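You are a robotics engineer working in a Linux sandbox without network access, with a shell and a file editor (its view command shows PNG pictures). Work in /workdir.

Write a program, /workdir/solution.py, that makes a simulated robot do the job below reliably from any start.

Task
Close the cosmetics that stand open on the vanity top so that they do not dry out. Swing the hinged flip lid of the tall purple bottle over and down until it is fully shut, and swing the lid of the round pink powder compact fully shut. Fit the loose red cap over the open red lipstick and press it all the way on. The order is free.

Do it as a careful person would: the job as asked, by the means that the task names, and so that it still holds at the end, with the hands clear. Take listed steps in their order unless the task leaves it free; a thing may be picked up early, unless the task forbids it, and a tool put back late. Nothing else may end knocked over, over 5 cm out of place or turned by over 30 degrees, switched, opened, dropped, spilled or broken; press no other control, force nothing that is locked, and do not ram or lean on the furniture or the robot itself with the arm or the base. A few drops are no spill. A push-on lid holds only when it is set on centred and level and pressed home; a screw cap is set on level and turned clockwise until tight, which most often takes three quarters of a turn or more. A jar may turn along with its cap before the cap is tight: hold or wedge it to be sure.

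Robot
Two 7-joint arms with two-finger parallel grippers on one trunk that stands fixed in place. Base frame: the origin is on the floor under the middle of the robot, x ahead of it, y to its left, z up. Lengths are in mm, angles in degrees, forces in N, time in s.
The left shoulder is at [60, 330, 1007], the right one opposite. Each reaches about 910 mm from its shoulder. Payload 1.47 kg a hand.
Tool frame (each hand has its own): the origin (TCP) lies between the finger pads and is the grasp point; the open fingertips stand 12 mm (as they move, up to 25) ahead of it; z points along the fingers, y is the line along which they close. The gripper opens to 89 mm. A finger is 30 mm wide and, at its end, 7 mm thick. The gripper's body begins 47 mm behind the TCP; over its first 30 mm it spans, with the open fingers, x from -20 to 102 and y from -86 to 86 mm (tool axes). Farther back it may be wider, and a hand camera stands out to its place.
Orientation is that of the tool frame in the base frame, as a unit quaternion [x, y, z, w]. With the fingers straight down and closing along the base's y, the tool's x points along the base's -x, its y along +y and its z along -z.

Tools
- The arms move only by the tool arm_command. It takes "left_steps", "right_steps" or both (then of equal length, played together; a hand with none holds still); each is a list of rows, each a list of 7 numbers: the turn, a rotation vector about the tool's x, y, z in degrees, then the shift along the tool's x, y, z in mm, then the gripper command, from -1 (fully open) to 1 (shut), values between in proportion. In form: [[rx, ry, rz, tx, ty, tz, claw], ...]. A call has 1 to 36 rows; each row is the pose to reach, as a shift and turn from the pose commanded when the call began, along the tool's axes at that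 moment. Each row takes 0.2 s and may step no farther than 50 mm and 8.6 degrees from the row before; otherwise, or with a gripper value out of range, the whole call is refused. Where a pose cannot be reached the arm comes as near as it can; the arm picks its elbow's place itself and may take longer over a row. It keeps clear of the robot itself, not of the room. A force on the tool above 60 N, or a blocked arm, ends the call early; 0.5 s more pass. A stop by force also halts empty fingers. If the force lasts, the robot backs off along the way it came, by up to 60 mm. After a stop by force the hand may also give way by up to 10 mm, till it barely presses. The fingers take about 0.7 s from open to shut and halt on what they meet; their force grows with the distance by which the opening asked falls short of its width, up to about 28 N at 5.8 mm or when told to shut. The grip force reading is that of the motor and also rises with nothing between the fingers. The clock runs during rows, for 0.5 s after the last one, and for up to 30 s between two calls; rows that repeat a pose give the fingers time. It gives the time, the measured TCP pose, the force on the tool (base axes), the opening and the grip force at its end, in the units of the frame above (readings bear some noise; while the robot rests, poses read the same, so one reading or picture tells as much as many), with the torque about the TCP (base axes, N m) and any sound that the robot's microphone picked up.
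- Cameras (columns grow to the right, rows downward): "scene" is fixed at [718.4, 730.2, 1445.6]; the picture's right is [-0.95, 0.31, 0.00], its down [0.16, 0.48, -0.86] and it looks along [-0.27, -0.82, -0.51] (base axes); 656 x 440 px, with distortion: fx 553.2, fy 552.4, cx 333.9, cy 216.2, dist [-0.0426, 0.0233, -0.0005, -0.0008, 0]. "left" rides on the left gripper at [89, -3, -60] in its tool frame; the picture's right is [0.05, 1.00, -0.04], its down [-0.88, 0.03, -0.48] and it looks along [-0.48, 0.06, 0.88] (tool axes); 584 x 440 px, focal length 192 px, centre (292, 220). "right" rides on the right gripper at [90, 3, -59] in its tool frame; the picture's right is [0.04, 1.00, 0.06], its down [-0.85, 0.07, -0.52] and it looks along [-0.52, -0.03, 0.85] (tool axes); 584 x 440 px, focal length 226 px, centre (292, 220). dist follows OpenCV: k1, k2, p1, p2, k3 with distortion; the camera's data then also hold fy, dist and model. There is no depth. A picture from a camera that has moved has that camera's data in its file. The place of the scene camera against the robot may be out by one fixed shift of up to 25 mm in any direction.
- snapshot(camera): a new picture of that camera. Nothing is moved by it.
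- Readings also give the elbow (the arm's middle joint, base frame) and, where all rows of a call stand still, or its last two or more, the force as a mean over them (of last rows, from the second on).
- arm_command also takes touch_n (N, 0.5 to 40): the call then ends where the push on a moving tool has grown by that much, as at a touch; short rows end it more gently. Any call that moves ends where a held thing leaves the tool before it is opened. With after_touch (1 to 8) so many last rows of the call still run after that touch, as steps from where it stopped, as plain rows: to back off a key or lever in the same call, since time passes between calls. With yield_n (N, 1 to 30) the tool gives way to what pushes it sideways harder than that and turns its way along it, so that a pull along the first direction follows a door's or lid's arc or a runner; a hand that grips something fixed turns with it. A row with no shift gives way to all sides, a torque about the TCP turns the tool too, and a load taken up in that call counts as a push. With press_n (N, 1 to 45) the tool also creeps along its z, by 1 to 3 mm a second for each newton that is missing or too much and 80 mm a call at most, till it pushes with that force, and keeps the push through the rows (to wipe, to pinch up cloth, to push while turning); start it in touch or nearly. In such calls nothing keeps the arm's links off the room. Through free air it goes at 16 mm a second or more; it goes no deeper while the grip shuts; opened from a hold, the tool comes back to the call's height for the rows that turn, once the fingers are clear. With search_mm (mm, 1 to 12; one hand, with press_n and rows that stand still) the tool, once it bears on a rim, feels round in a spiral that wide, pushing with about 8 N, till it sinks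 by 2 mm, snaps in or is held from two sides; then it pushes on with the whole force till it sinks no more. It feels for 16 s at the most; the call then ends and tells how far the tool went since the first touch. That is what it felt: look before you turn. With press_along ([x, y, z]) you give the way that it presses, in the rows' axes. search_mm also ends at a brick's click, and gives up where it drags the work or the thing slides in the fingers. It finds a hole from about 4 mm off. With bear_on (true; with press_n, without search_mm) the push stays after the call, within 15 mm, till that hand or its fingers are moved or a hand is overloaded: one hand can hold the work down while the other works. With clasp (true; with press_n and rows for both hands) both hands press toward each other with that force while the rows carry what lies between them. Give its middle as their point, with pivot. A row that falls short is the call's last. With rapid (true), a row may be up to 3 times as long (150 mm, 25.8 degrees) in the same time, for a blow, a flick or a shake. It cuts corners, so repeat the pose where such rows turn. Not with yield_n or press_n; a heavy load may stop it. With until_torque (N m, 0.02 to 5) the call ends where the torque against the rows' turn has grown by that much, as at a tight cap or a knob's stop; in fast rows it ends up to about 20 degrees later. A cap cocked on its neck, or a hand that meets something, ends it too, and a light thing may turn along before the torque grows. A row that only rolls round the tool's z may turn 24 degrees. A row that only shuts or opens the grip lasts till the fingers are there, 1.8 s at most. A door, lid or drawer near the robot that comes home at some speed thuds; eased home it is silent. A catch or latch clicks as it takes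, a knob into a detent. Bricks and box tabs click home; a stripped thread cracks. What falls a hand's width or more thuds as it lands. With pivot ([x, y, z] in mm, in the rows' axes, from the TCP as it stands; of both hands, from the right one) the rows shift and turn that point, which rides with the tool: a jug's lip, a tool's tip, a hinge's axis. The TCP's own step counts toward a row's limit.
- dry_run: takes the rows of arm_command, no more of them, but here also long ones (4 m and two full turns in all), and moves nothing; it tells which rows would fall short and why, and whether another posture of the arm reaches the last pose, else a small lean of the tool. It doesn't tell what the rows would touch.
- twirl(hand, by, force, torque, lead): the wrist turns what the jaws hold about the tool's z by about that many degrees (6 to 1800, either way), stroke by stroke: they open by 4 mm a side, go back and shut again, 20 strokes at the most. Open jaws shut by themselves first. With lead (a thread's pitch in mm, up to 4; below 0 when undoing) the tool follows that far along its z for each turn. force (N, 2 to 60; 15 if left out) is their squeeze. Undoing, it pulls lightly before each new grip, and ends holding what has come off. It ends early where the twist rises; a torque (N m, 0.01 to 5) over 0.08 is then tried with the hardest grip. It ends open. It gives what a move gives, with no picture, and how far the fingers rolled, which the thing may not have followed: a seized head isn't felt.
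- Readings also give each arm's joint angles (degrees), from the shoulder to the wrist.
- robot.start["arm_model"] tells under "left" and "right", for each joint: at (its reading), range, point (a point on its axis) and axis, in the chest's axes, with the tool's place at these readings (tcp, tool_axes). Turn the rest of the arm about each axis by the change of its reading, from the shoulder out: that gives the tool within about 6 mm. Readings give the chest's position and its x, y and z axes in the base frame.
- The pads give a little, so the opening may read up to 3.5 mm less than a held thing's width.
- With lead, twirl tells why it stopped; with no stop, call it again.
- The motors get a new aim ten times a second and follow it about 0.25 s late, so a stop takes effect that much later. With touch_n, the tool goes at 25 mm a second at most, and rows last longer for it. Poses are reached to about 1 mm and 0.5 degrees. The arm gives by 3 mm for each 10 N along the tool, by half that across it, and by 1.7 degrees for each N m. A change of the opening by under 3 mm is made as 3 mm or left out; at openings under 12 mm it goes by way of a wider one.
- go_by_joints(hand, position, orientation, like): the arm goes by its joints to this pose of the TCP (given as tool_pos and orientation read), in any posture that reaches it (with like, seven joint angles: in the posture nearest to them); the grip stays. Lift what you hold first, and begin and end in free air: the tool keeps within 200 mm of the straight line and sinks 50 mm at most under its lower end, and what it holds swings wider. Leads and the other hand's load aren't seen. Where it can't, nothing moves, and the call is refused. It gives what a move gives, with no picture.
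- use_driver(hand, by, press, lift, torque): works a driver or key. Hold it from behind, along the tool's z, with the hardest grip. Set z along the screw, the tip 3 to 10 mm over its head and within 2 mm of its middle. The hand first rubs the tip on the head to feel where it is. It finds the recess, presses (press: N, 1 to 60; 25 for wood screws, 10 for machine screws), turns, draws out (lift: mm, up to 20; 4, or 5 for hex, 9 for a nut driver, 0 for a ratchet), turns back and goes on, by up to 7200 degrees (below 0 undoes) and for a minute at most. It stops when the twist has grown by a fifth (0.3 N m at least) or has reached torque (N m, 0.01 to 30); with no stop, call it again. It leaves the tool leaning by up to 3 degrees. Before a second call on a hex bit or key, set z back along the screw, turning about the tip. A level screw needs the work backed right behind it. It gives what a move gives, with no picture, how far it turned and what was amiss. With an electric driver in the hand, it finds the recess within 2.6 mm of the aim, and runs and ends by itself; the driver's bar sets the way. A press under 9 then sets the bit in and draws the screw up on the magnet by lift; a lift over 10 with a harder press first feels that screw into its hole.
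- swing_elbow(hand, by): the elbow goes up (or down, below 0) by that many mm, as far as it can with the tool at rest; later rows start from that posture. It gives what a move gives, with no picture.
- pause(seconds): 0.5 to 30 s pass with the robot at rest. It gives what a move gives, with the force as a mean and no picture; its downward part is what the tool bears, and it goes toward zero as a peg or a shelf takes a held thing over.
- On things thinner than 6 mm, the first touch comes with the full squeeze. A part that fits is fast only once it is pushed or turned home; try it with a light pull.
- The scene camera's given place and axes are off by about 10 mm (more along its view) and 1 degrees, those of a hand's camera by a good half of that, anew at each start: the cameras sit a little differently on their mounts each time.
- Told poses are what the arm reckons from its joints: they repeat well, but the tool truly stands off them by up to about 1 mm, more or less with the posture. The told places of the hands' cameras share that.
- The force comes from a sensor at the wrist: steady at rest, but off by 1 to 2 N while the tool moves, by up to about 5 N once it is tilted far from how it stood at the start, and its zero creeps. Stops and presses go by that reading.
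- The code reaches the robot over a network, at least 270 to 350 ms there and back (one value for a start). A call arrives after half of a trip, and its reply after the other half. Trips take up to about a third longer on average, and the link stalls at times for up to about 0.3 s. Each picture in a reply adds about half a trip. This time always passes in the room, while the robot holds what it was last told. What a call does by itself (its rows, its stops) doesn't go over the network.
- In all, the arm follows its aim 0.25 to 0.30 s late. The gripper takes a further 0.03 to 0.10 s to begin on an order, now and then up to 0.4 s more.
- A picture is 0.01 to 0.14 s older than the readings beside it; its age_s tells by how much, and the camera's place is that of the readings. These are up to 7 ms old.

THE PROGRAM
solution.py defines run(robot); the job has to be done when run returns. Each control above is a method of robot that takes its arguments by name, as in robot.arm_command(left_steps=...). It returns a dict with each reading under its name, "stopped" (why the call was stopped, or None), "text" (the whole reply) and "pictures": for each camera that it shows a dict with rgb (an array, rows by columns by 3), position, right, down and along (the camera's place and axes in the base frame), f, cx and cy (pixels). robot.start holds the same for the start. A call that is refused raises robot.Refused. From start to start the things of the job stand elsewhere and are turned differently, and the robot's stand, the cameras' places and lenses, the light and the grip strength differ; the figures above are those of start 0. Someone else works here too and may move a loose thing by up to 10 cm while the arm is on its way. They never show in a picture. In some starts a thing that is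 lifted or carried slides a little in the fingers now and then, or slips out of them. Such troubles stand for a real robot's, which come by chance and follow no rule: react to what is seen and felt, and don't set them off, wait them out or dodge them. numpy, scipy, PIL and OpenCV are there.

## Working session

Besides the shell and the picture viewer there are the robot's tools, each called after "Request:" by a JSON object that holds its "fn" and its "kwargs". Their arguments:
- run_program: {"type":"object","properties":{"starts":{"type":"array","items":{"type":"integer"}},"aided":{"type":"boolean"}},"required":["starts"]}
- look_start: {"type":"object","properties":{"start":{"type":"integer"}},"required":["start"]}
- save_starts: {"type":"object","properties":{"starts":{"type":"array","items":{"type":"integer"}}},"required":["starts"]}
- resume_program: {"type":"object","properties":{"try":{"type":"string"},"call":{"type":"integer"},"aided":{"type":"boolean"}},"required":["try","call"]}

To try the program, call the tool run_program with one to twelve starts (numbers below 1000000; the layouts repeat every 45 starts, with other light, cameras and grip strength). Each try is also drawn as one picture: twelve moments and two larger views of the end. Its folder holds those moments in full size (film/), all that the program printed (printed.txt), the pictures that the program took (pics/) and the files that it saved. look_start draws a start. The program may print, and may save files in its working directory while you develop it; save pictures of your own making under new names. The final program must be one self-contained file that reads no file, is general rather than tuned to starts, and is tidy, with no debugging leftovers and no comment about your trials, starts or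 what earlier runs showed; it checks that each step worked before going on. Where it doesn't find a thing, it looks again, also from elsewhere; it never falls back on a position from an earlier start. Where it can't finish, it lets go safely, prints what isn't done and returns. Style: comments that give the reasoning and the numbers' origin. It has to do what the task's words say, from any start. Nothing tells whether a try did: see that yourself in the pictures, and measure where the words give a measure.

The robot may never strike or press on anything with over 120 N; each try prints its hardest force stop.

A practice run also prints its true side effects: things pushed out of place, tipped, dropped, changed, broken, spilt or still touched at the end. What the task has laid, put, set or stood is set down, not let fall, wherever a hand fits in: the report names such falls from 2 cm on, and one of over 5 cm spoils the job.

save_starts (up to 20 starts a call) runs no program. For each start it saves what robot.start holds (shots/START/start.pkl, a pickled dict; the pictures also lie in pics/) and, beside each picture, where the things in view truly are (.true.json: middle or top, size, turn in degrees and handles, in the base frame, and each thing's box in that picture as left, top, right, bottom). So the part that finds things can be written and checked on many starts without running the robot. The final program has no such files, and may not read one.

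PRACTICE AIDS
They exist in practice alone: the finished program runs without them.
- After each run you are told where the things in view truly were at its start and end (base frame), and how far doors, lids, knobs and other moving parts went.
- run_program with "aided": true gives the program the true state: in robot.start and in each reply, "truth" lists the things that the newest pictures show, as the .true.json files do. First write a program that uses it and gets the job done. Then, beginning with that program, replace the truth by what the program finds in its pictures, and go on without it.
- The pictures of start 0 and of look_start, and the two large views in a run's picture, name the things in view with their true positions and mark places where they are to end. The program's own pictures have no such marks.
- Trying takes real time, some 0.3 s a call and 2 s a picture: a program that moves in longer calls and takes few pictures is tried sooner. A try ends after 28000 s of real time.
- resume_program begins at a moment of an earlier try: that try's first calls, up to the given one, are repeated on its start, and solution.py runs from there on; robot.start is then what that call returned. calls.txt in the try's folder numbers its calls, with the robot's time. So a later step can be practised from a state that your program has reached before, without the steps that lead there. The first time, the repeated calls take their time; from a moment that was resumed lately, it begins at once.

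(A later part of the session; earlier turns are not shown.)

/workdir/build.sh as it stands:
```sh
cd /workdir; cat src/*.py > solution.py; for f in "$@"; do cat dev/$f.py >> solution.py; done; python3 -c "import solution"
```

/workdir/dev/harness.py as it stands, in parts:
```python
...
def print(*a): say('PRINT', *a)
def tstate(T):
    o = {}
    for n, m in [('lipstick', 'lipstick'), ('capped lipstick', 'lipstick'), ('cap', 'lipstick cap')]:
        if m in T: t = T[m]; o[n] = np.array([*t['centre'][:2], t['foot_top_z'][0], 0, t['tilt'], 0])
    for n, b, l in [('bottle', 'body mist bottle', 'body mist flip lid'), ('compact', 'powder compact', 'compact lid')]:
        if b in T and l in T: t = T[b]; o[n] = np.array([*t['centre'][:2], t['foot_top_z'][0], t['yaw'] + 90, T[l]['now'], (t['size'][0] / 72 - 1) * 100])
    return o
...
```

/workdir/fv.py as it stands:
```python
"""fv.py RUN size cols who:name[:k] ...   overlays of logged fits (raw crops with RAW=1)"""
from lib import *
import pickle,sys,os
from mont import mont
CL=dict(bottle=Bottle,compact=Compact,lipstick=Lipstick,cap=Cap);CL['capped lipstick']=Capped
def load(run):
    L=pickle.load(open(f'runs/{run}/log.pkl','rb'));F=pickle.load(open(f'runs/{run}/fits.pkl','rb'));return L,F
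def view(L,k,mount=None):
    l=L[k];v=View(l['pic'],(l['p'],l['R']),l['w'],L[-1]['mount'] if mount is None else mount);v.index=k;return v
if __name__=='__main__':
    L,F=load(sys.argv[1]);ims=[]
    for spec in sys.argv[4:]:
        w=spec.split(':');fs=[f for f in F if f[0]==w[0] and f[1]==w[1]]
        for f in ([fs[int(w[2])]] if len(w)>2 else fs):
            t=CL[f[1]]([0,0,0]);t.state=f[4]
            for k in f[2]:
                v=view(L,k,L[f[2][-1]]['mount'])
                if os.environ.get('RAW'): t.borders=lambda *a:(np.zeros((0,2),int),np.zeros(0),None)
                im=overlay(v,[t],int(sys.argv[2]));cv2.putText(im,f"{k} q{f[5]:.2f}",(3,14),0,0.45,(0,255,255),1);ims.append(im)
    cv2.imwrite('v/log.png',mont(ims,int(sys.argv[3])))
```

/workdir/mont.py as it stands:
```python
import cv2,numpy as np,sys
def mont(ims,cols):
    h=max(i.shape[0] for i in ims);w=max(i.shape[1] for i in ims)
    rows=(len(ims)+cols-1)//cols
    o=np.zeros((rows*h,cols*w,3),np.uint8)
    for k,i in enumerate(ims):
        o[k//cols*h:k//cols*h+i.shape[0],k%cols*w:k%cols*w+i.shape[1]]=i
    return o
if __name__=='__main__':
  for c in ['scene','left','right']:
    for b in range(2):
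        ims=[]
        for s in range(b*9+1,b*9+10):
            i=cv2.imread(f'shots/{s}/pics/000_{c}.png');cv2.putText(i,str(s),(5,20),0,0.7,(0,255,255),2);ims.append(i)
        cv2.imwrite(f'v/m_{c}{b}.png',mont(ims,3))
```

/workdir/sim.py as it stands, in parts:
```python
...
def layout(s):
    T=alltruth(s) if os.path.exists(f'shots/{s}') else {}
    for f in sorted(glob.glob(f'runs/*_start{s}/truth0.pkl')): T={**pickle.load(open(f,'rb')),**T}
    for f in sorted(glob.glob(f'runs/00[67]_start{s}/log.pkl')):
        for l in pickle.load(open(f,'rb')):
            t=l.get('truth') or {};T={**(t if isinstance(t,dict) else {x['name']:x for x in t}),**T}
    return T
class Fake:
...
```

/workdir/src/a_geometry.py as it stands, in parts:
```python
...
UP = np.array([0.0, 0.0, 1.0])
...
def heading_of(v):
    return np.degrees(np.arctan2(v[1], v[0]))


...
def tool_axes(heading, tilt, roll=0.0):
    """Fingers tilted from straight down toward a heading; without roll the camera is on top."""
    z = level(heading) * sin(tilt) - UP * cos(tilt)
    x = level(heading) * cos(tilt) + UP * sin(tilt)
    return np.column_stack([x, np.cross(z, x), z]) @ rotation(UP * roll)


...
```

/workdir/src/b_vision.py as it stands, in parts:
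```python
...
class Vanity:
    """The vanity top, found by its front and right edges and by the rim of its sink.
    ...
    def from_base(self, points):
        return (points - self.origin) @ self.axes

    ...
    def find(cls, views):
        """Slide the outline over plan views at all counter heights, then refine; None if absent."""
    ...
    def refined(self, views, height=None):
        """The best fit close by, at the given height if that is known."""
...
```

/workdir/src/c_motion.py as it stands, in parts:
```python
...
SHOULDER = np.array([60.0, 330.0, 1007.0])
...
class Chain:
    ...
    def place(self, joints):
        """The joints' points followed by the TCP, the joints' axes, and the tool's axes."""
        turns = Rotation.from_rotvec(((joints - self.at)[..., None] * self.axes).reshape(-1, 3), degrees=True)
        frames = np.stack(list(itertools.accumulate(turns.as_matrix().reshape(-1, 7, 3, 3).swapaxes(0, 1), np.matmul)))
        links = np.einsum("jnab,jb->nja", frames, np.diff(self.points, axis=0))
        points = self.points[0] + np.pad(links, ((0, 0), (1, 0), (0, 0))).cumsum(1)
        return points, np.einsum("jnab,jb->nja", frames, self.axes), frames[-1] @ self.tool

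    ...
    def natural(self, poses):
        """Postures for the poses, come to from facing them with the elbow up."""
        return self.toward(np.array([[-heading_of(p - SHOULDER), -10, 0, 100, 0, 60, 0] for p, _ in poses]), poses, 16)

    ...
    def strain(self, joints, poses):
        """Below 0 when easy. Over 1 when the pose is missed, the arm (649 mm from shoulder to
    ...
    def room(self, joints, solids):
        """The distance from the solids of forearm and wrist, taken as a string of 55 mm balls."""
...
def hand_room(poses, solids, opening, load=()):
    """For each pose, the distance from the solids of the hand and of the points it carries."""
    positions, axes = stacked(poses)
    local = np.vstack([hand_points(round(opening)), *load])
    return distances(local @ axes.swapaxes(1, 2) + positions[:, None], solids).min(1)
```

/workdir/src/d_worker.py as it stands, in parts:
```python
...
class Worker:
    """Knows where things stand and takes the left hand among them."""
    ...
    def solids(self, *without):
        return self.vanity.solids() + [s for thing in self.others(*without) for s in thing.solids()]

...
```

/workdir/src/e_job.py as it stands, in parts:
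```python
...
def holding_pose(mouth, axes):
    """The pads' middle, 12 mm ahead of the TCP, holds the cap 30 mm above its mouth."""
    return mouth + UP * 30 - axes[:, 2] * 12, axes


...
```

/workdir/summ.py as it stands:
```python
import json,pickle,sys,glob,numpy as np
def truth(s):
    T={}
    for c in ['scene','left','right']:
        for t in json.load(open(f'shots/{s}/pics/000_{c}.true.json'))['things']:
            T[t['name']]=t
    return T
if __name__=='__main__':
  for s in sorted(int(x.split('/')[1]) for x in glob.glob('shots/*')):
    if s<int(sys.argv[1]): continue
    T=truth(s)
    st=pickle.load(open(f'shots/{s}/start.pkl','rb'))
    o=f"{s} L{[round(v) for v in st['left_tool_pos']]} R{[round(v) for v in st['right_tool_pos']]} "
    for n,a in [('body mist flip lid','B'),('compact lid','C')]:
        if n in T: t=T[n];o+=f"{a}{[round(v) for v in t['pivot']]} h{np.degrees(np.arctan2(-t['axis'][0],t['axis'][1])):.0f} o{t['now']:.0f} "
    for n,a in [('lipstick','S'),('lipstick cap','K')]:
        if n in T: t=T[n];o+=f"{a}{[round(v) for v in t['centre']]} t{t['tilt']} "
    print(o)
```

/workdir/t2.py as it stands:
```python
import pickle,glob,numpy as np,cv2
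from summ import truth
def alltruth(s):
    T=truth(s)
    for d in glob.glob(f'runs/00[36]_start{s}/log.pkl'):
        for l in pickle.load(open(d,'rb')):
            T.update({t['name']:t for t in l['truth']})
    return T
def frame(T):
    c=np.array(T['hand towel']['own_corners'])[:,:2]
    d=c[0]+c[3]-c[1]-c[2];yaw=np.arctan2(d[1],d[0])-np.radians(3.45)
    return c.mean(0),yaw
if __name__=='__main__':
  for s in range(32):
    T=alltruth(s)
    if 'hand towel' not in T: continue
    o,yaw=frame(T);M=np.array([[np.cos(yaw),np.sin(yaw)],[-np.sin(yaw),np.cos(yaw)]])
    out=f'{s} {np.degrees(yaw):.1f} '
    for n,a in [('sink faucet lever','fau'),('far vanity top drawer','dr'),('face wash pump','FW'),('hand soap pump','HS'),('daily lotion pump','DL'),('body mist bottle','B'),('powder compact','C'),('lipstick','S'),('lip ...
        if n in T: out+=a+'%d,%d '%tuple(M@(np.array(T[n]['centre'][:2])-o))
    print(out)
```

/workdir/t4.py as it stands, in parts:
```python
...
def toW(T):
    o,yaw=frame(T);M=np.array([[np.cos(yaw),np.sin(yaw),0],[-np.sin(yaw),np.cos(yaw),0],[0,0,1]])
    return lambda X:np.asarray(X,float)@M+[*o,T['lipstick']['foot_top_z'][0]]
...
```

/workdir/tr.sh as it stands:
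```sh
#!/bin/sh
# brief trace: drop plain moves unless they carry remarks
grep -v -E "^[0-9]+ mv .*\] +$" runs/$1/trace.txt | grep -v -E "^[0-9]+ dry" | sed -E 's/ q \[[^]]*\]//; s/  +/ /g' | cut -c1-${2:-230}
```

```bash
cd /workdir && ./tr.sh 013_start7 200 | tail -55; cat lib.py t13.py
```

```text
58 mv 88.5 [582.7, 139.8, 877.2] h-32 t14 F [-0.1, 0.3, 0.2] w 0.0 |compact lid 13
59 mv 91.3 [582.2, 137.7, 863.9] h-31 t14 F [-0.1, 0.4, 0.1] w 0.0 touch_n [-0.05, -0.03, -0.02] ['heard: click', 'stopped in row 10: TOUCH'] |compact lid 0 |der compact [588, 162, 822, 0, -33.0]
60 mv 92.9 [582.8, 137.2, 862.6] h-31 t15 F [-0.3, 0.2, 0.7] w 0.0 touch_n [-0.05, 0.0, -0.01] ['stopped in row 4: TOUCH'] |der compact [589, 162, 822, 0, -33.0]
61 mv 94.4 [582.7, 137.5, 862.6] h-33 t14 F [-0.2, 0.0, 1.1] w 0.0 touch_n [-0.02, 0.04, 0.0] ['stopped in row 3: TOUCH'] |der compact [588, 162, 822, 0, -33.0]
62 mv 95.7 [583.5, 137.5, 862.4] h-32 t15 F [-0.9, 0.6, 6.5] w 0.0 press [0.0, 0.05, 0.0] |der compact [589, 162, 822, 0, -33.0]
63 mv 96.8 [582.0, 138.0, 862.9] h-33 t15 F [-0.1, 0.4, 0.7] w 0.0 press [-0.05, -0.08, 0.0] |der compact [588, 162, 822, 0, -33.0]
 fit inspect bottle [11, 12, 13] q0.87 [756.5 155.6 817.9 88.5 140.5 -0.3] d [ 0.1 -0. 0.8] err [ 0.5 0.6 0.9 0.5 0.7 -0.3]
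 plans push_shut [4.8 4.9 5. ] 14 mount [ 0.4 0.1 0. -4.4 -4.5 -0. ]
 chose push_shut 0 4.8 h0 t25 [ 30 31 -29 73 13 54 4] cpu 0.1
 fit confirm bottle [14] q0.81 [756.4 155.7 817.9 88.5 140.5 -0.3] d [-0.1 0.1 -0. ] err [ 0.4 0.7 0.9 0.5 0.7 -0.3]
84 mv 135.2 [759.6, 143.6, 1038.3] h0 t25 F [0.1, 0.4, 0.0] w 0.0 |st flip lid 13
85 mv 137.2 [759.4, 143.3, 1033.6] h0 t25 F [-0.5, 0.7, 1.2] w 0.0 touch_n [-0.01, 0.03, 0.0] ['stopped in row 5: TOUCH'] |st flip lid 6
86 mv 138.7 [759.4, 143.6, 1033.4] h1 t25 F [0.3, 0.8, 2.0] w 0.0 touch_n [-0.05, 0.03, -0.03] ['stopped in row 3: TOUCH'] |st flip lid 5
87 mv 140.0 [759.5, 143.1, 1032.5] h1 t24 F [0.2, 1.0, 5.3] w 0.0 press [-0.07, 0.0, -0.04] |st flip lid 4
88 mv 141.3 [758.6, 142.7, 1030.2] h0 t26 F [-1.4, -1.5, 15.0] w 0.0 press [-0.13, 0.1, 0.01] ['heard: click'] |st flip lid 0
89 mv 142.6 [759.6, 143.0, 1030.4] h0 t24 F [0.0, -0.6, 3.1] w 0.0 press [-0.08, 0.01, -0.01] |mist bottle [756, 156, 906, 0, -2.0]
90 mv 144.7 [759.2, 143.6, 1063.9] h0 t24 F [-0.1, 0.6, -0.1] w 0.0 |mist bottle [756, 155, 906, 0, -2.0]
 fit inspect lipstick [15, 16] q0.88 [732.7 98.3 817.6 -3.4 0. 0.2] d [-0.7 0.4 0.6] err [-0.3 0.3 0.6 -3.4 0. 0.2]
 fit inspect cap [17, 18] q1.00 [536.2 74.4 817.4 -0.4 -0. 0.1] d [-0. 0. 0.1] err [ 0.2 0.4 0.4 -0.4 -0. 0.1]
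 plans pick_cap [6.1 6.1 6.1] 11 mount [ 0.4 0.1 0. -4.3 -4.5 0.1]
 plans pick_cap [10.1 10.1 10.2] 151 mount [ 0.4 0.1 0. -4.3 -4.5 0.1]
 chose pick_cap 0 10.1 55 h51 t55 [-75 -51 111 110 -10 53 102] cpu 0.1
 fit confirm cap [19] q1.00 [536. 74.4 817.4 -0.4 -0. 0.1] d [-0.2 0.1 0. ] err [-0. 0.4 0.4 -0.4 -0. 0.1]
 fit pick_cap cap [17, 18, 19] q1.00 [536.1 74.4 817.4 -0.4 -0. 0.1] d [-0.1 0. 0. ] err [ 0.1 0.4 0.4 -0.4 -0. 0.1]
 fit confirm cap [20] q1.00 [536.2 74.5 817.4 -0.4 -0. 0.1] d [0. 0.1 0. ] err [ 0.2 0.5 0.4 -0.4 -0. 0.1]
121 mv 186.7 [530.1, 66.1, 899.9] h51 t54 F [0.1, 0.9, 0.1] w 20.8 |ipstick cap [536, 74, 885, 0, 139.0]
 plans fit_cap [6.1 7.3] 2 mount [ 0.4 0.1 0. -4.3 -4.6 0.1]
123 mv 190.8 [722.9, 96.6, 934.0] h11 t55 F [0.8, 1.3, 0.3] w 20.8 |ipstick cap [733, 99, 919, 0, 98.0]
 chose fit_cap 0 6.1 55 h10 t55 [-110 -43 122 106 -26 3 72] cpu 0.6
124 mv 192.2 [722.8, 96.4, 933.9] h11 t55 F [0.8, 1.2, 0.3] w 20.8 |ipstick cap [733, 98, 919, 0, 98.0]
126 mv 194.0 [722.9, 97.1, 928.4] h10 t54 F [0.3, 0.9, 0.4] w 20.8 touch_n [-0.08, 0.06, -0.09] |ipstick cap [733, 99, 913, 0, 98.0]
127 mv 195.5 [722.3, 96.0, 921.0] h10 t55 F [0.9, 1.3, 0.4] w 20.8 touch_n [-0.12, 0.11, -0.13] |ipstick cap [732, 98, 906, 0, 98.0]
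128 mv 197.0 [722.6, 95.7, 914.8] h11 t54 F [0.9, 0.9, 0.3] w 20.8 touch_n [-0.08, 0.11, -0.08] |ipstick cap [732, 97, 900, 0, 98.0]
129 mv 198.6 [722.9, 96.7, 907.1] h10 t55 F [1.0, 1.5, 0.2] w 20.8 |ipstick cap [733, 99, 892, 1, 98.0]
130 mv 199.8 [722.9, 96.9, 904.0] h10 t55 F [0.8, 1.1, 0.5] w 20.8 |ipstick cap [733, 98, 889, 0, 98.0]
131 mv 203.2 [722.3, 96.1, 883.9] h10 t55 F [0.7, 0.9, 1.1] w 20.8 touch_n [-0.09, 0.07, -0.09] ['stopped in row 13: TOUCH'] |lipstick [732, 98, 850, 0, -123.0] |ipstick cap [732, 98, 869, 0, 98.0]
PRINT seat [-0.3 -0.3 29.7] False
133 mv 205.9 [722.4, 96.1, 883.7] h11 t55 F [-1.9, 1.9, 7.4] w 20.8 press [-0.07, 0.16, -0.12] |lipstick [733, 98, 850, 0, -123.0]
134 mv 207.3 [722.7, 96.0, 883.7] h11 t55 F [-3.4, 2.9, 14.6] w 20.8 press [0.0, 0.12, -0.08] |ipstick cap [733, 98, 869, 0, 98.0]
135 mv 208.6 [722.7, 96.1, 883.6] h10 t55 F [-3.4, 2.8, 22.1] w 20.8 press [0.06, 0.17, -0.1] |ipstick cap [733, 98, 869, 1, 98.0]
136 mv 209.9 [723.2, 95.9, 883.5] h10 t55 F [-4.5, 3.9, 27.7] w 20.8 press [0.05, 0.02, -0.06] |ipstick cap [733, 98, 868, 0, 97.0]
137 mv 211.2 [723.7, 95.7, 882.7] h11 t55 F [-4.5, 4.0, 35.1] w 20.8 press [0.07, -0.06, -0.08] |lipstick [733, 98, 850, 0, -124.0] |ipstick cap [734, 98, 868, 0, 97.0]
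138 mv 213.5 [721.0, 94.3, 868.9] h11 t54 F [3.2, 0.6, 18.1] w 20.4 press [-0.17, -0.22, -0.13] ['heard: snap'] |lipstick [732, 96, 850, 0, -133.0] |ipstick cap [732, 96, 867, 0, 87.0]
139 mv 214.9 [721.6, 95.9, 869.1] h11 t54 F [0.4, 1.0, 1.2] w 20.4 press [-0.14, 0.09, -0.15] |lipstick [733, 98, 850, 1, -132.0] |ipstick cap [733, 98, 868, 0, 87.0]
PRINT home [-1.2 -0.6 14.9] True [ 2.4 -0.6 17. ]
140 mv 216.2 [722.2, 95.5, 869.1] h11 t55 F [0.7, 1.3, 0.2] w 33.5 |lipstick [733, 98, 850, 0, -132.0] |ipstick cap [733, 98, 867, 0, 87.0]
 fit recognise bottle [23, 24, 25] q0.79 [756. 155.6 817.8 91.3 -0.2 0.1] d [ 2.2 -1.5 0.7] err [-0. 0.6 0.8 3.3 -0.2 0.1]
 fit recognise compact [23, 24, 25] q0.99 [587.6 162.3 817. 23.3 0.8 -0. ] d [-1. 0.8 -0. ] err [ -0.4 0.3 -0. -33.7 0.8 -1.4]
 fit recognise compact [23, 24, 25] q1.00 [587.6 162.3 816.4 80.9 1.8 -0. ] d [13.3 18.2 -0.6] err [-0.4 0.3 -0.6 23.9 1.8 -1.4]
 fit recognise lipstick [23, 24, 25] q0.47 [734.7 98.3 817.7 1.4 -0. 0. ] d [-0.9 3.1 0.7] err [ 1.7 0.3 0.7 1.4 -0. 0. ]
 fit recognise cap [23, 24, 25] q0.82 [734.2 98. 817.2 -18.8 12.3 0.1] d [-1.4 2.9 0.2] err [ 1.2 0. -27.8 -18.8 12.3 0.1]
 fit recognise capped lipstick [23, 24, 25] q0.99 [734. 98.2 817.4 3.2 -1.1 0. ] d [-1.6 3.1 0.4] err [ 1. 0.2 0.4 3.2 -1.1 0. ]
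 fit recognise cap [23, 24, 25] q0.50 [755.6 89.9 817.2 -2.1 0.4 0. ] d [-4.6 0.4 0.1] err [ 22.6 -8.1 -27.8 -2.1 0.4 0. ]
PRINT {'bottle': np.float64(-0.2), 'compact': np.float64(1.8), 'capped lipstick': np.float64(-1.1)}
cpu 10.949070706999999
import glob
exec(''.join(open(f).read() for f in sorted(glob.glob('/workdir/src/*.py'))))
def overlay(view,things,size=260,others=()):
    P=np.vstack([view.project(p) for t in things for p,_ in t.parts()]);c=(P.min(0)+P.max(0))/2;h=max((P.max(0)-P.min(0)).max()/2+6,12);k=size/2/h
    M=np.array([[k,0,size/2-k*c[0]],[0,k,size/2-k*c[1]]]);im=cv2.warpAffine(view.rgb.astype('u1')[...,::-1].copy(),M,(size,size),flags=cv2.INTER_CUBIC)
    for t in things:
        ends,share,n=t.borders(view,others);pts=np.vstack([p for p,_ in t.parts()]);pr=view.project(pts[ends]);px=pr[:,0]+(pr[:,1]-pr[:,0])*share[:,None]
        for p in px: cv2.circle(im,tuple(np.round(((p-c)*k+size/2)*16).astype(int)),10,(0,255,0),-1,cv2.LINE_AA,4)
    return im
def tstate(T):
    o={}
    if 'lipstick' in T: t=T['lipstick'];o['lipstick']=np.array([*t['centre'][:2],t['foot_top_z'][0],0,0,0])
    if 'lipstick cap' in T: t=T['lipstick cap'];o['cap']=np.array([*t['centre'][:2],t['foot_top_z'][0],0,0,0])
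    for n,b,l,sz in [('bottle','body mist bottle','body mist flip lid',72),('compact','powder compact','compact lid',72)]:
        if b in T and l in T: t=T[b];o[n]=np.array([*t['centre'][:2],t['foot_top_z'][0],t['yaw']+90,T[l]['now'],(t['size'][0]/sz-1)*100])
    return o
np.set_printoptions(precision=1,suppress=True,linewidth=200)
from sim import *
from mont import mont
ims=[]
for s in [int(a) for a in sys.argv[1:]]:
    T=layout(s);ts=S.tstate(T);van=Vanity(*toW(T)([-287,40,0]),np.degrees(frame(T)[1]))
    im=np.full((330,330,3),255,np.uint8);k=0.42
    def px(P): L=van.from_base(np.array(P,float).reshape(-1,3));return np.c_[280-k*L[:,1],220-k*L[:,0]].astype(np.int32)
    for m,ax,h,r in van.solids()[:-1]: cv2.polylines(im,[cv2.convexHull(px(corners(*np.c_[-h,h])@ax.T+m))],True,(150,150,150))
    for c,col in ((Bottle,(200,0,130)),(Compact,(200,150,255)),(Lipstick,(0,0,255)),(Cap,(0,0,0))):
        if c.name in ts:
            t=c([0,0,0]);t.state=ts[c.name]
            for p,_ in t.parts(): cv2.polylines(im,[cv2.convexHull(px(p))],True,col)
    cv2.circle(im,tuple(px(SHOULDER)[0].tolist()),6,(0,130,0),-1);cv2.line(im,tuple(px(SHOULDER)[0].tolist()),tuple(px(ts['lipstick'][:3])[0].tolist()),(170,230,170));cv2.putText(im,str(s),(5,20),0,0.7,(0,0,0),2);ims.append(im)
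cv2.imwrite('v/log.png',mont(ims,4))
```

View /workdir/runs/013_start26/film.png

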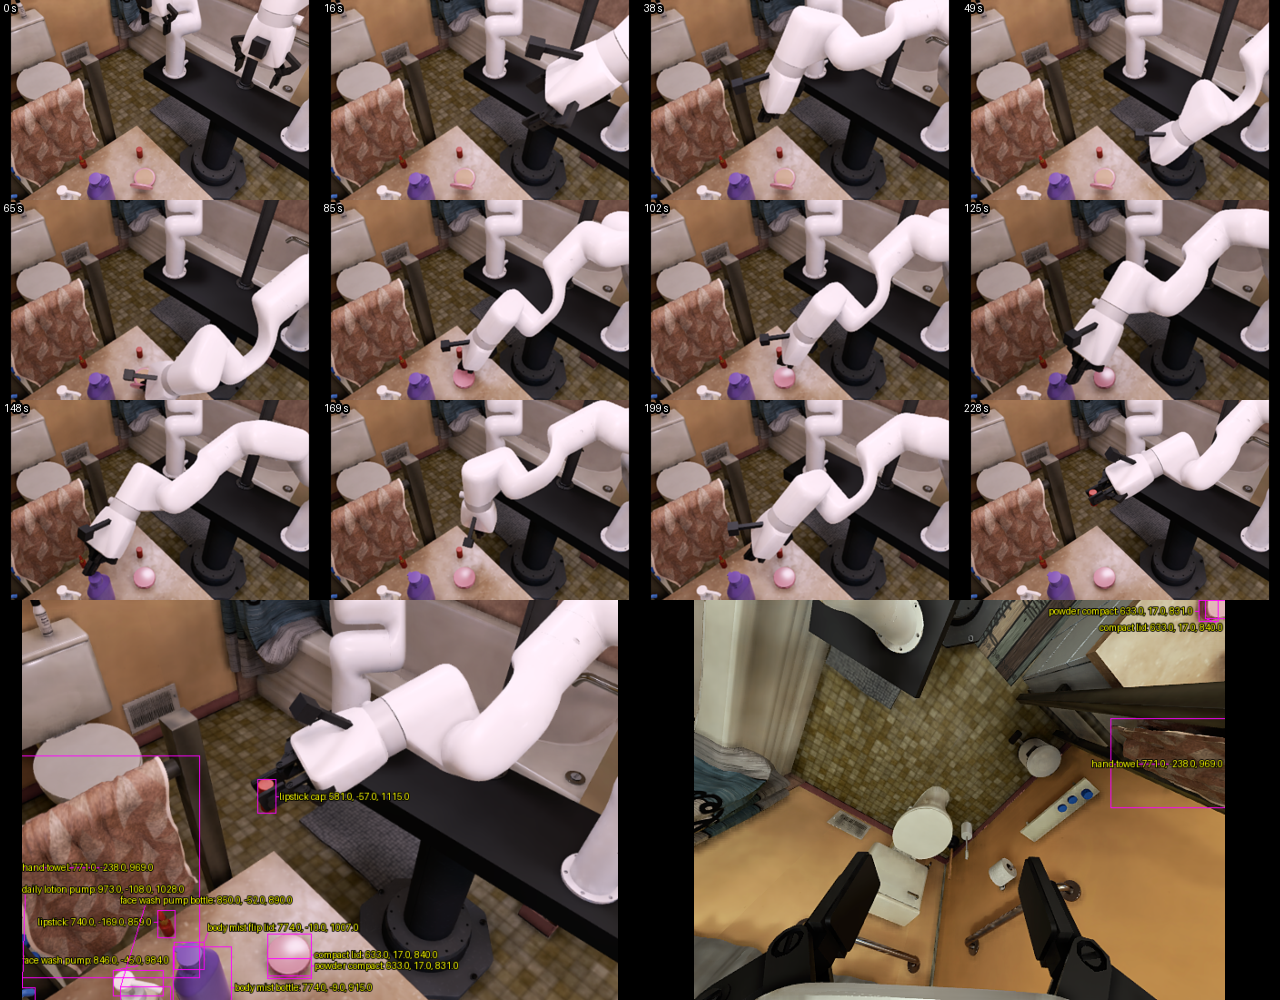

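```bash
cd /workdir && python3 t13.py 26 7 2 12 3 11 8 20 && python3 - <<'E'
import pickle
T=pickle.load(open('runs/013_start26/truth0.pkl','rb'))
for k,t in T.items(): print(k,{a:b for a,b in t.items() if a not in('name','box')})
E
```

```text
body mist flip lid {'centre': [767.0, 21.0, 1014.0], 'handles': [[763.0, 33.0, 1028.0]], 'moves': 'turns', 'axis': [-0.97, -0.24, 0.0], 'pivot': [770.0, 7.0, 1004.0], 'now': 130.0, 'shut_open': [0.0, 150.0]}
compact lid {'centre': [672.0, 45.0, 870.0], 'handles': [[679.0, 49.0, 903.0]], 'moves': 'turns', 'axis': [-0.58, 0.82, 0.0], 'pivot': [661.0, 37.0, 836.0], 'now': 104.8, 'shut_open': [0.0, 120.0]}
lipstick {'centre': [740.0, -169.0, 859.0], 'size': [21.0, 21.0, 66.0], 'yaw': 67.0, 'tilt': 0, 'foot_top_z': [826.0, 892.0]}
lipstick cap {'centre': [582.0, -56.0, 848.0], 'size': [21.0, 20.0, 44.0], 'yaw': -179.0, 'tilt': 0, 'foot_top_z': [826.0, 870.0]}
body mist bottle {'centre': [774.0, -9.0, 915.0], 'size': [72.0, 45.0, 178.0], 'yaw': 14.0, 'tilt': 0, 'foot_top_z': [826.0, 1004.0]}
face wash pump {'centre': [846.0, -45.0, 984.0], 'handles': [[850.0, -52.0, 994.0]], 'moves': 'slides', 'axis': [0.0, 0.0, -1.0], 'now': -0.0, 'shut_open': [0.0, 14.0]}
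hand soap pump {'centre': [949.0, 40.0, 1041.0], 'handles': [[956.0, 43.0, 1051.0]], 'moves': 'slides', 'axis': [0.0, 0.0, -1.0], 'now': -0.0, 'shut_open': [0.0, 14.0]}
powder compact {'centre': [632.0, 16.0, 831.0], 'size': [72.0, 72.0, 10.0], 'yaw': -55.0, 'tilt': 0, 'foot_top_z': [826.0, 836.0]}
hand towel {'centre': [771.0, -238.0, 969.0], 'corners': [[631.0, -241.0, 1097.0], [898.0, -275.0, 969.0], [911.0, -236.0, 936.0], [645.0, -204.0, 1090.0]], 'top_z': 1115.0, 'own_corners': [[888.0, -227.0, 812.0], [642.0, -215.0, 836.0], [662.0, -248.0, 816.0], [905.0, -262.0, 848.0]], 'lies_open': 0.11}
face wash pump bottle {'centre': [850.0, -52.0, 890.0], 'size': [56.0, 42.0, 128.0], 'yaw': -147.0, 'tilt': 0, 'foot_top_z': [826.0, 954.0]}
sink faucet lever {'centre': [916.0, 281.0, 946.0], 'handles': [[852.0, 288.0, 967.0]], 'moves': 'turns', 'axis': [0.12, 0.99, 0.0], 'pivot': [935.0, 279.0, 936.0], 'now': -0.0, 'shut_open': [0.0, 30.0]}
hand soap pump bottle {'centre': [956.0, 43.0, 918.0], 'size': [72.0, 65.0, 185.0], 'yaw': -71.0, 'tilt': 0, 'foot_top_z': [826.0, 1011.0]}
daily lotion pump {'centre': [973.0, -108.0, 1028.0], 'handles': [[981.0, -110.0, 1038.0]], 'moves': 'slides', 'axis': [0.0, 0.0, -1.0], 'now': -0.0, 'shut_open': [0.0, 14.0]}
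sink drain rod {'centre': [994.0, 272.0, 897.0], 'handles': [[994.0, 272.0, 912.0]], 'moves': 'slides', 'axis': [0.0, 0.0, 1.0], 'now': -0.0, 'shut_open': [0.0, 16.0]}
daily lotion pump bottle {'centre': [981.0, -110.0, 912.0], 'size': [72.0, 54.0, 172.0], 'yaw': -105.0, 'tilt': 0, 'foot_top_z': [826.0, 998.0]}
sink stopper {'centre': [776.0, 297.0, 721.0], 'moves': 'slides', 'axis': [0.0, 0.0, -1.0], 'now': 0.0, 'shut_open': [0.0, 16.0]}
far vanity top drawer {'centre': [725.0, -69.0, 694.0], 'handles': [[531.0, -47.0, 781.0]], 'moves': 'slides', 'axis': [-0.99, 0.12, 0.0], 'now': 0.0, 'shut_open': [0.0, 379.0]}
far vanity middle drawer {'centre': [714.0, -68.0, 467.0], 'handles': [[531.0, -47.0, 633.0]], 'moves': 'slides', 'axis': [-0.99, 0.12, 0.0], 'now': 0.0, 'shut_open': [0.0, 379.0]}
```

View /workdir/v/log.png

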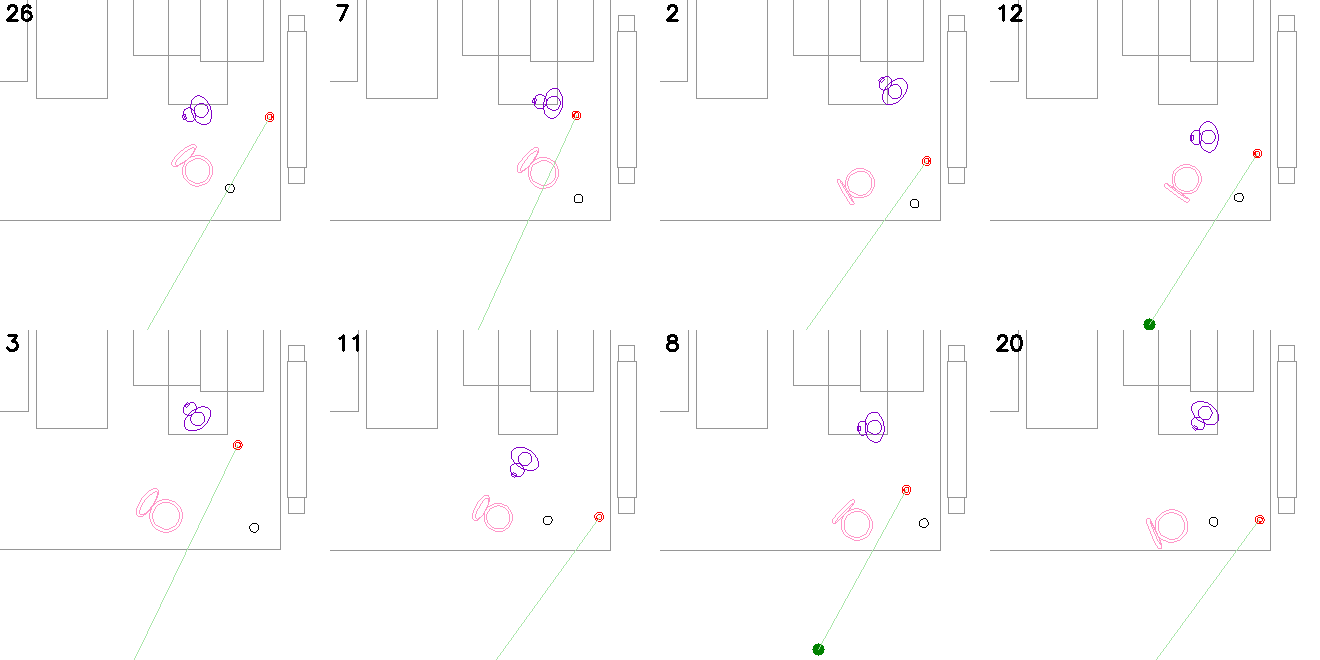

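```bash
cd /workdir && sh build.sh harness && cat > t15.py <<'E'
from sim import *
s=int(sys.argv[1])
T=layout(s);ts=S.tstate(T);fake=Fake(s);van=Vanity(*toW(T)([-287,40,0]),np.degrees(frame(T)[1]))
w=Worker(fake);w.vanity=van
for c in (Bottle,Compact,Lipstick,Cap):
    t=c([0,0,0]);t.state=ts[c.name];w.things[c.name]=t
w.things['bottle'].state[4]=0;w.things['compact'].state[4]=0
L,C=w.things['lipstick'],w.things['cap'];sol=w.solids(L,C)
print(van.from_base(L.foot),van.from_base(SHOULDER),np.linalg.norm((L.foot-SHOULDER)[:2]),van.yaw)
ahead=heading_of(L.foot-SHOULDER)
for tilt in range(45,91,5):
    o=[]
    for turn in range(-20,41,10):
        ps=[holding_pose(L.foot+UP*h,tool_axes(ahead+turn,tilt)) for h in (80,29)]
        q=w.chain.natural(ps);P=w.chain.place(q)[0]
        o.append('%4.1f %3d %3d %3d|'%(w.chain.strain(q,ps).max(),np.linalg.norm(P[:,5]-P[:,0],axis=1).max(),w.chain.room(q,sol).min(),hand_room(ps,sol,34).min()))
    print(tilt,*o)
print(w.chain.points,w.chain.limits)
E
python3 t15.py 26; cat > t16.py <<'E'
from sim import *
for s in range(32):
    T=layout(s);ts=S.tstate(T);van=Vanity(*toW(T)([-287,40,0]),np.degrees(frame(T)[1]))
    print(s,*[f"{n[:3]} {van.from_base(ts[n][:3])[:2].round()} r{np.linalg.norm((ts[n][:3]-SHOULDER)[:2]):.0f}" for n in ('lipstick','cap','compact','bottle') if n in ts],'sh',van.from_base(SHOULDER).round())
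E
python3 t16.py
```

```text
[245.2  24.7   0. ] [-486.9  443.6  181. ] 843.4459081648331 -6.493535477786832
45  0.6 621  26   2|  0.5 612  45   4|  0.4 609  43   0|  0.4 612  25   0|  0.6 621   6   0|  0.9 634 -13   0|  1.2 648 -36   0|
50  0.4 610  26  10|  0.2 601  47  10|  0.1 597  48   0|  0.2 600  28   0|  0.4 610   7   0|  0.7 624 -13   0|  1.0 642 -36   0|
55  0.3 602  26  11|  0.1 592  49  11| -0.0 588  52   0|  0.1 592  31   0|  0.3 602  10   0|  0.5 616 -11   0|  0.9 635 -37   0|
60  0.2 599  28  12| -0.1 587  51  11| -0.1 584  56   1| -0.1 587  35   0|  0.2 599  13   0|  0.5 612  -9   0|  0.8 629 -34   0|
65  0.1 596  29  12| -0.1 583  41  12| -0.2 582  40   3| -0.1 583  38   0|  0.1 596  15   0|  0.4 611  -9   0|  0.7 626 -35   0|
70  0.1 597  31  13| -0.1 582  18  12| -0.1 583  20   4| -0.1 582  18   0|  0.1 596  16   0|  0.4 611  -9   0|  0.7 625 -36   0|
75 -0.0 589  31  12| -0.1 584  -5  13| -0.0 587  -2   5| -0.1 584  -5   0| -0.0 589  17   0|  0.6 610  -9   0|  0.7 623 -37   0|
80  0.2 583  11  11| -0.0 589 -30  13|  0.1 595 -26   6| -0.0 589 -30   0|  0.2 583  11   0|  0.8 608  -9   0|  0.7 623 -37   0|
85  1.2 596 -10   6|  0.2 598 -55   6|  0.3 604 -49   6|  0.2 598 -55   0|  1.2 597 -10   0|  1.0 606  -9   0|  0.8 623 -37   0|
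90  1.4 592 -13   0|  0.5 612 -55   0|  0.5 617 -55   0|  0.5 612 -55   0|  1.4 592   4   0|  1.1 605  -9   0|  0.9 624 -37   0|
[[  59.9  329.9 1006.9]
 [  59.9  329.9 1006.9]
 [  10.2  445.8 1271.4]
 [  47.8  415.4 1291.8]
 [ 299.1  212.8 1430. ]
 [ 299.1  212.8 1430. ]
 [ 356.2  162.7 1333. ]
 [ 356.3  163.  1183.2]] [[-175. -116. -175.   -3. -175.  -95. -175.]
 [ 175.  118.  175.  181.  175.  178.  175.]]
0 lip [197. 189.] r641 cap [64. 73.] r582 com [ 65. 237.] r501 bot [278. 208.] r711 sh [-398.  428.  188.]
1 lip [117.  90.] r687 cap [44. 87.] r627 com [ 56. 271.] r555 bot [233. 130.] r771 sh [-470.  447.  177.]
2 lip [140.  32.] r663 cap [39. 60.] r565 com [ 87. 191.] r537 bot [306. 107.] r771 sh [-401.  415.  179.]
3 lip [250. 101.] r770 cap [53. 61.] r621 com [ 81. 271.] r550 bot [312. 196.] r793 sh [-445.  432.  197.]
4 lip [35. 50.] r652 cap [99. 69.] r699 com [ 64. 159.] r630 bot [219. 160.] r775 sh [-522.  390.  179.]
5 lip [ 56. 140.] r595 cap [110.  93.] r665 com [ 96. 264.] r587 bot [239. 136.] r764 sh [-472.  415.  186.]
6 lip [182. 174.] r651 cap [75. 50.] r608 com [ 76. 183.] r549 bot [268. 183.] r731 sh [-436.  379.  181.]
7 lip [249.  80.] r712 cap [51. 75.] r540 com [112. 159.] r555 bot [278. 135.] r718 sh [-399.  375.  190.]
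8 lip [143.  80.] r434 cap [64. 38.] r392 com [ 61. 198.] r312 bot [292. 156.] r546 sh [-237.  289.  185.]
9 lip [193.  74.] r724 cap [ 55. 149.] r567 com [116. 200.] r602 bot [301. 101.] r810 sh [-445.  416.  185.]Traceback (most recent call last):
  File "/workdir/t16.py", line 3, in <module>
    T=layout(s);ts=S.tstate(T);van=Vanity(*toW(T)([-287,40,0]),np.degrees(frame(T)[1]))
                                           ~~~^^^
  File "/workdir/t4.py", line 10, in toW
    o,yaw=frame(T);M=np.array([[np.cos(yaw),np.sin(yaw),0],[-np.sin(yaw),np.cos(yaw),0],[0,0,1]])
          ~~~~~^^^
  File "/workdir/t2.py", line 10, in frame
    c=np.array(T['hand towel']['own_corners'])[:,:2]
               ~^^^^^^^^^^^^^^
KeyError: 'hand towel'
```

```bash
cd /workdir && cat t2.py | head -16; cat > t17.py <<'E'
from fv import *
from t2 import frame
from t4 import toW
for run in sys.argv[1:]:
    L,F=load(run);T=pickle.load(open(f'runs/{run}/truth0.pkl','rb'))
    tv=Vanity(*toW(T)([-287,40,0]),np.degrees(frame(T)[1]))
    o=[]
    v=Vanity.find([view(L,k,L[2]['mount']) for k in range(3)]);o.append(np.r_[tv.from_base(v.origin),v.yaw-tv.yaw])
    z=np.median([f[4][2] for f in F if f[0]=='recognise' and f[2]==[3,4,5] and f[5]>0.7])
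    v=v.refined([view(L,k,L[5]['mount']) for k in range(3,6)],z);o.append(np.r_[tv.from_base(v.origin),v.yaw-tv.yaw])
    v=v.refined([view(L,k) for k in range(0,len(L))],T['lipstick']['foot_top_z'][0]);o.append(np.r_[tv.from_base(v.origin),v.yaw-tv.yaw])
    print(run,*o,'stopper',v.from_base(np.array(T['sink stopper']['centre'])),'rod',v.from_base(np.array(T['sink drain rod']['centre'])))
    print('   towel',v.from_base(np.array(T['hand towel']['corners'])).round().tolist(),v.from_base(np.array(T['hand towel']['own_corners'])).round().tolist())
E
python3 t17.py 013_start26 013_start3 013_start7 013_start11 012_start8 2>&1 | tail -12
```

```text
import pickle,glob,numpy as np,cv2
from summ import truth
def alltruth(s):
    T=truth(s)
    for d in glob.glob(f'runs/00[36]_start{s}/log.pkl'):
        for l in pickle.load(open(d,'rb')):
            T.update({t['name']:t for t in l['truth']})
    return T
def frame(T):
    c=np.array(T['hand towel']['own_corners'])[:,:2]
    d=c[0]+c[3]-c[1]-c[2];yaw=np.arctan2(d[1],d[0])-np.radians(3.45)
    return c.mean(0),yaw
if __name__=='__main__':
  for s in range(32):
    T=alltruth(s)
    if 'hand towel' not in T: continue
   towel [[146.0, -66.0, 271.0], [415.0, -69.0, 143.0], [423.0, -29.0, 110.0], [155.0, -28.0, 264.0]] [[400.0, -22.0, -14.0], [154.0, -39.0, 10.0], [177.0, -69.0, -10.0], [420.0, -55.0, 22.0]]
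013_start3 [ 0.   4.8  0.9 -0.1] [1.  5.6 1.3 0.1] [-1.7  4.9  0.  -0.1] stopper [ 228.4  487.2 -105. ] rod [447.6 487.7  72. ]
   towel [[147.0, -64.0, 271.0], [417.0, -66.0, 143.0], [424.0, -27.0, 110.0], [156.0, -25.0, 264.0]] [[401.0, -21.0, -13.0], [155.0, -37.0, 11.0], [178.0, -67.0, -10.0], [421.0, -54.0, 23.0]]
013_start7 [-1.9  4.6  0.6  0. ] [0.2 4.9 0.1 0. ] [-1.   5.1  0.  -0.1] stopper [ 228.8  487.2 -105. ] rod [447.7 486.7  72. ]
   towel [[146.0, -63.0, 271.0], [416.0, -67.0, 143.0], [424.0, -27.0, 110.0], [156.0, -25.0, 264.0]] [[400.0, -21.0, -13.0], [154.0, -37.0, 11.0], [177.0, -67.0, -10.0], [421.0, -53.0, 23.0]]
013_start11 [-0.6  5.7  1.1 -0.1] [-1.9  6.   1.4 -0.2] [0.6 4.2 0.  0. ] stopper [ 229.   487.9 -105. ] rod [447.2 486.6  72. ]
   towel [[144.0, -63.0, 272.0], [413.0, -67.0, 143.0], [422.0, -28.0, 110.0], [154.0, -24.0, 265.0]] [[398.0, -21.0, -13.0], [152.0, -36.0, 11.0], [176.0, -67.0, -10.0], [419.0, -54.0, 23.0]]
Traceback (most recent call last):
  File "/workdir/t17.py", line 5, in <module>
    L,F=load(run);T=pickle.load(open(f'runs/{run}/truth0.pkl','rb'))
                                ~~~~^^^^^^^^^^^^^^^^^^^^^^^^^^^^^^^
FileNotFoundError: [Errno 2] No such file or directory: 'runs/012_start8/truth0.pkl'
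```

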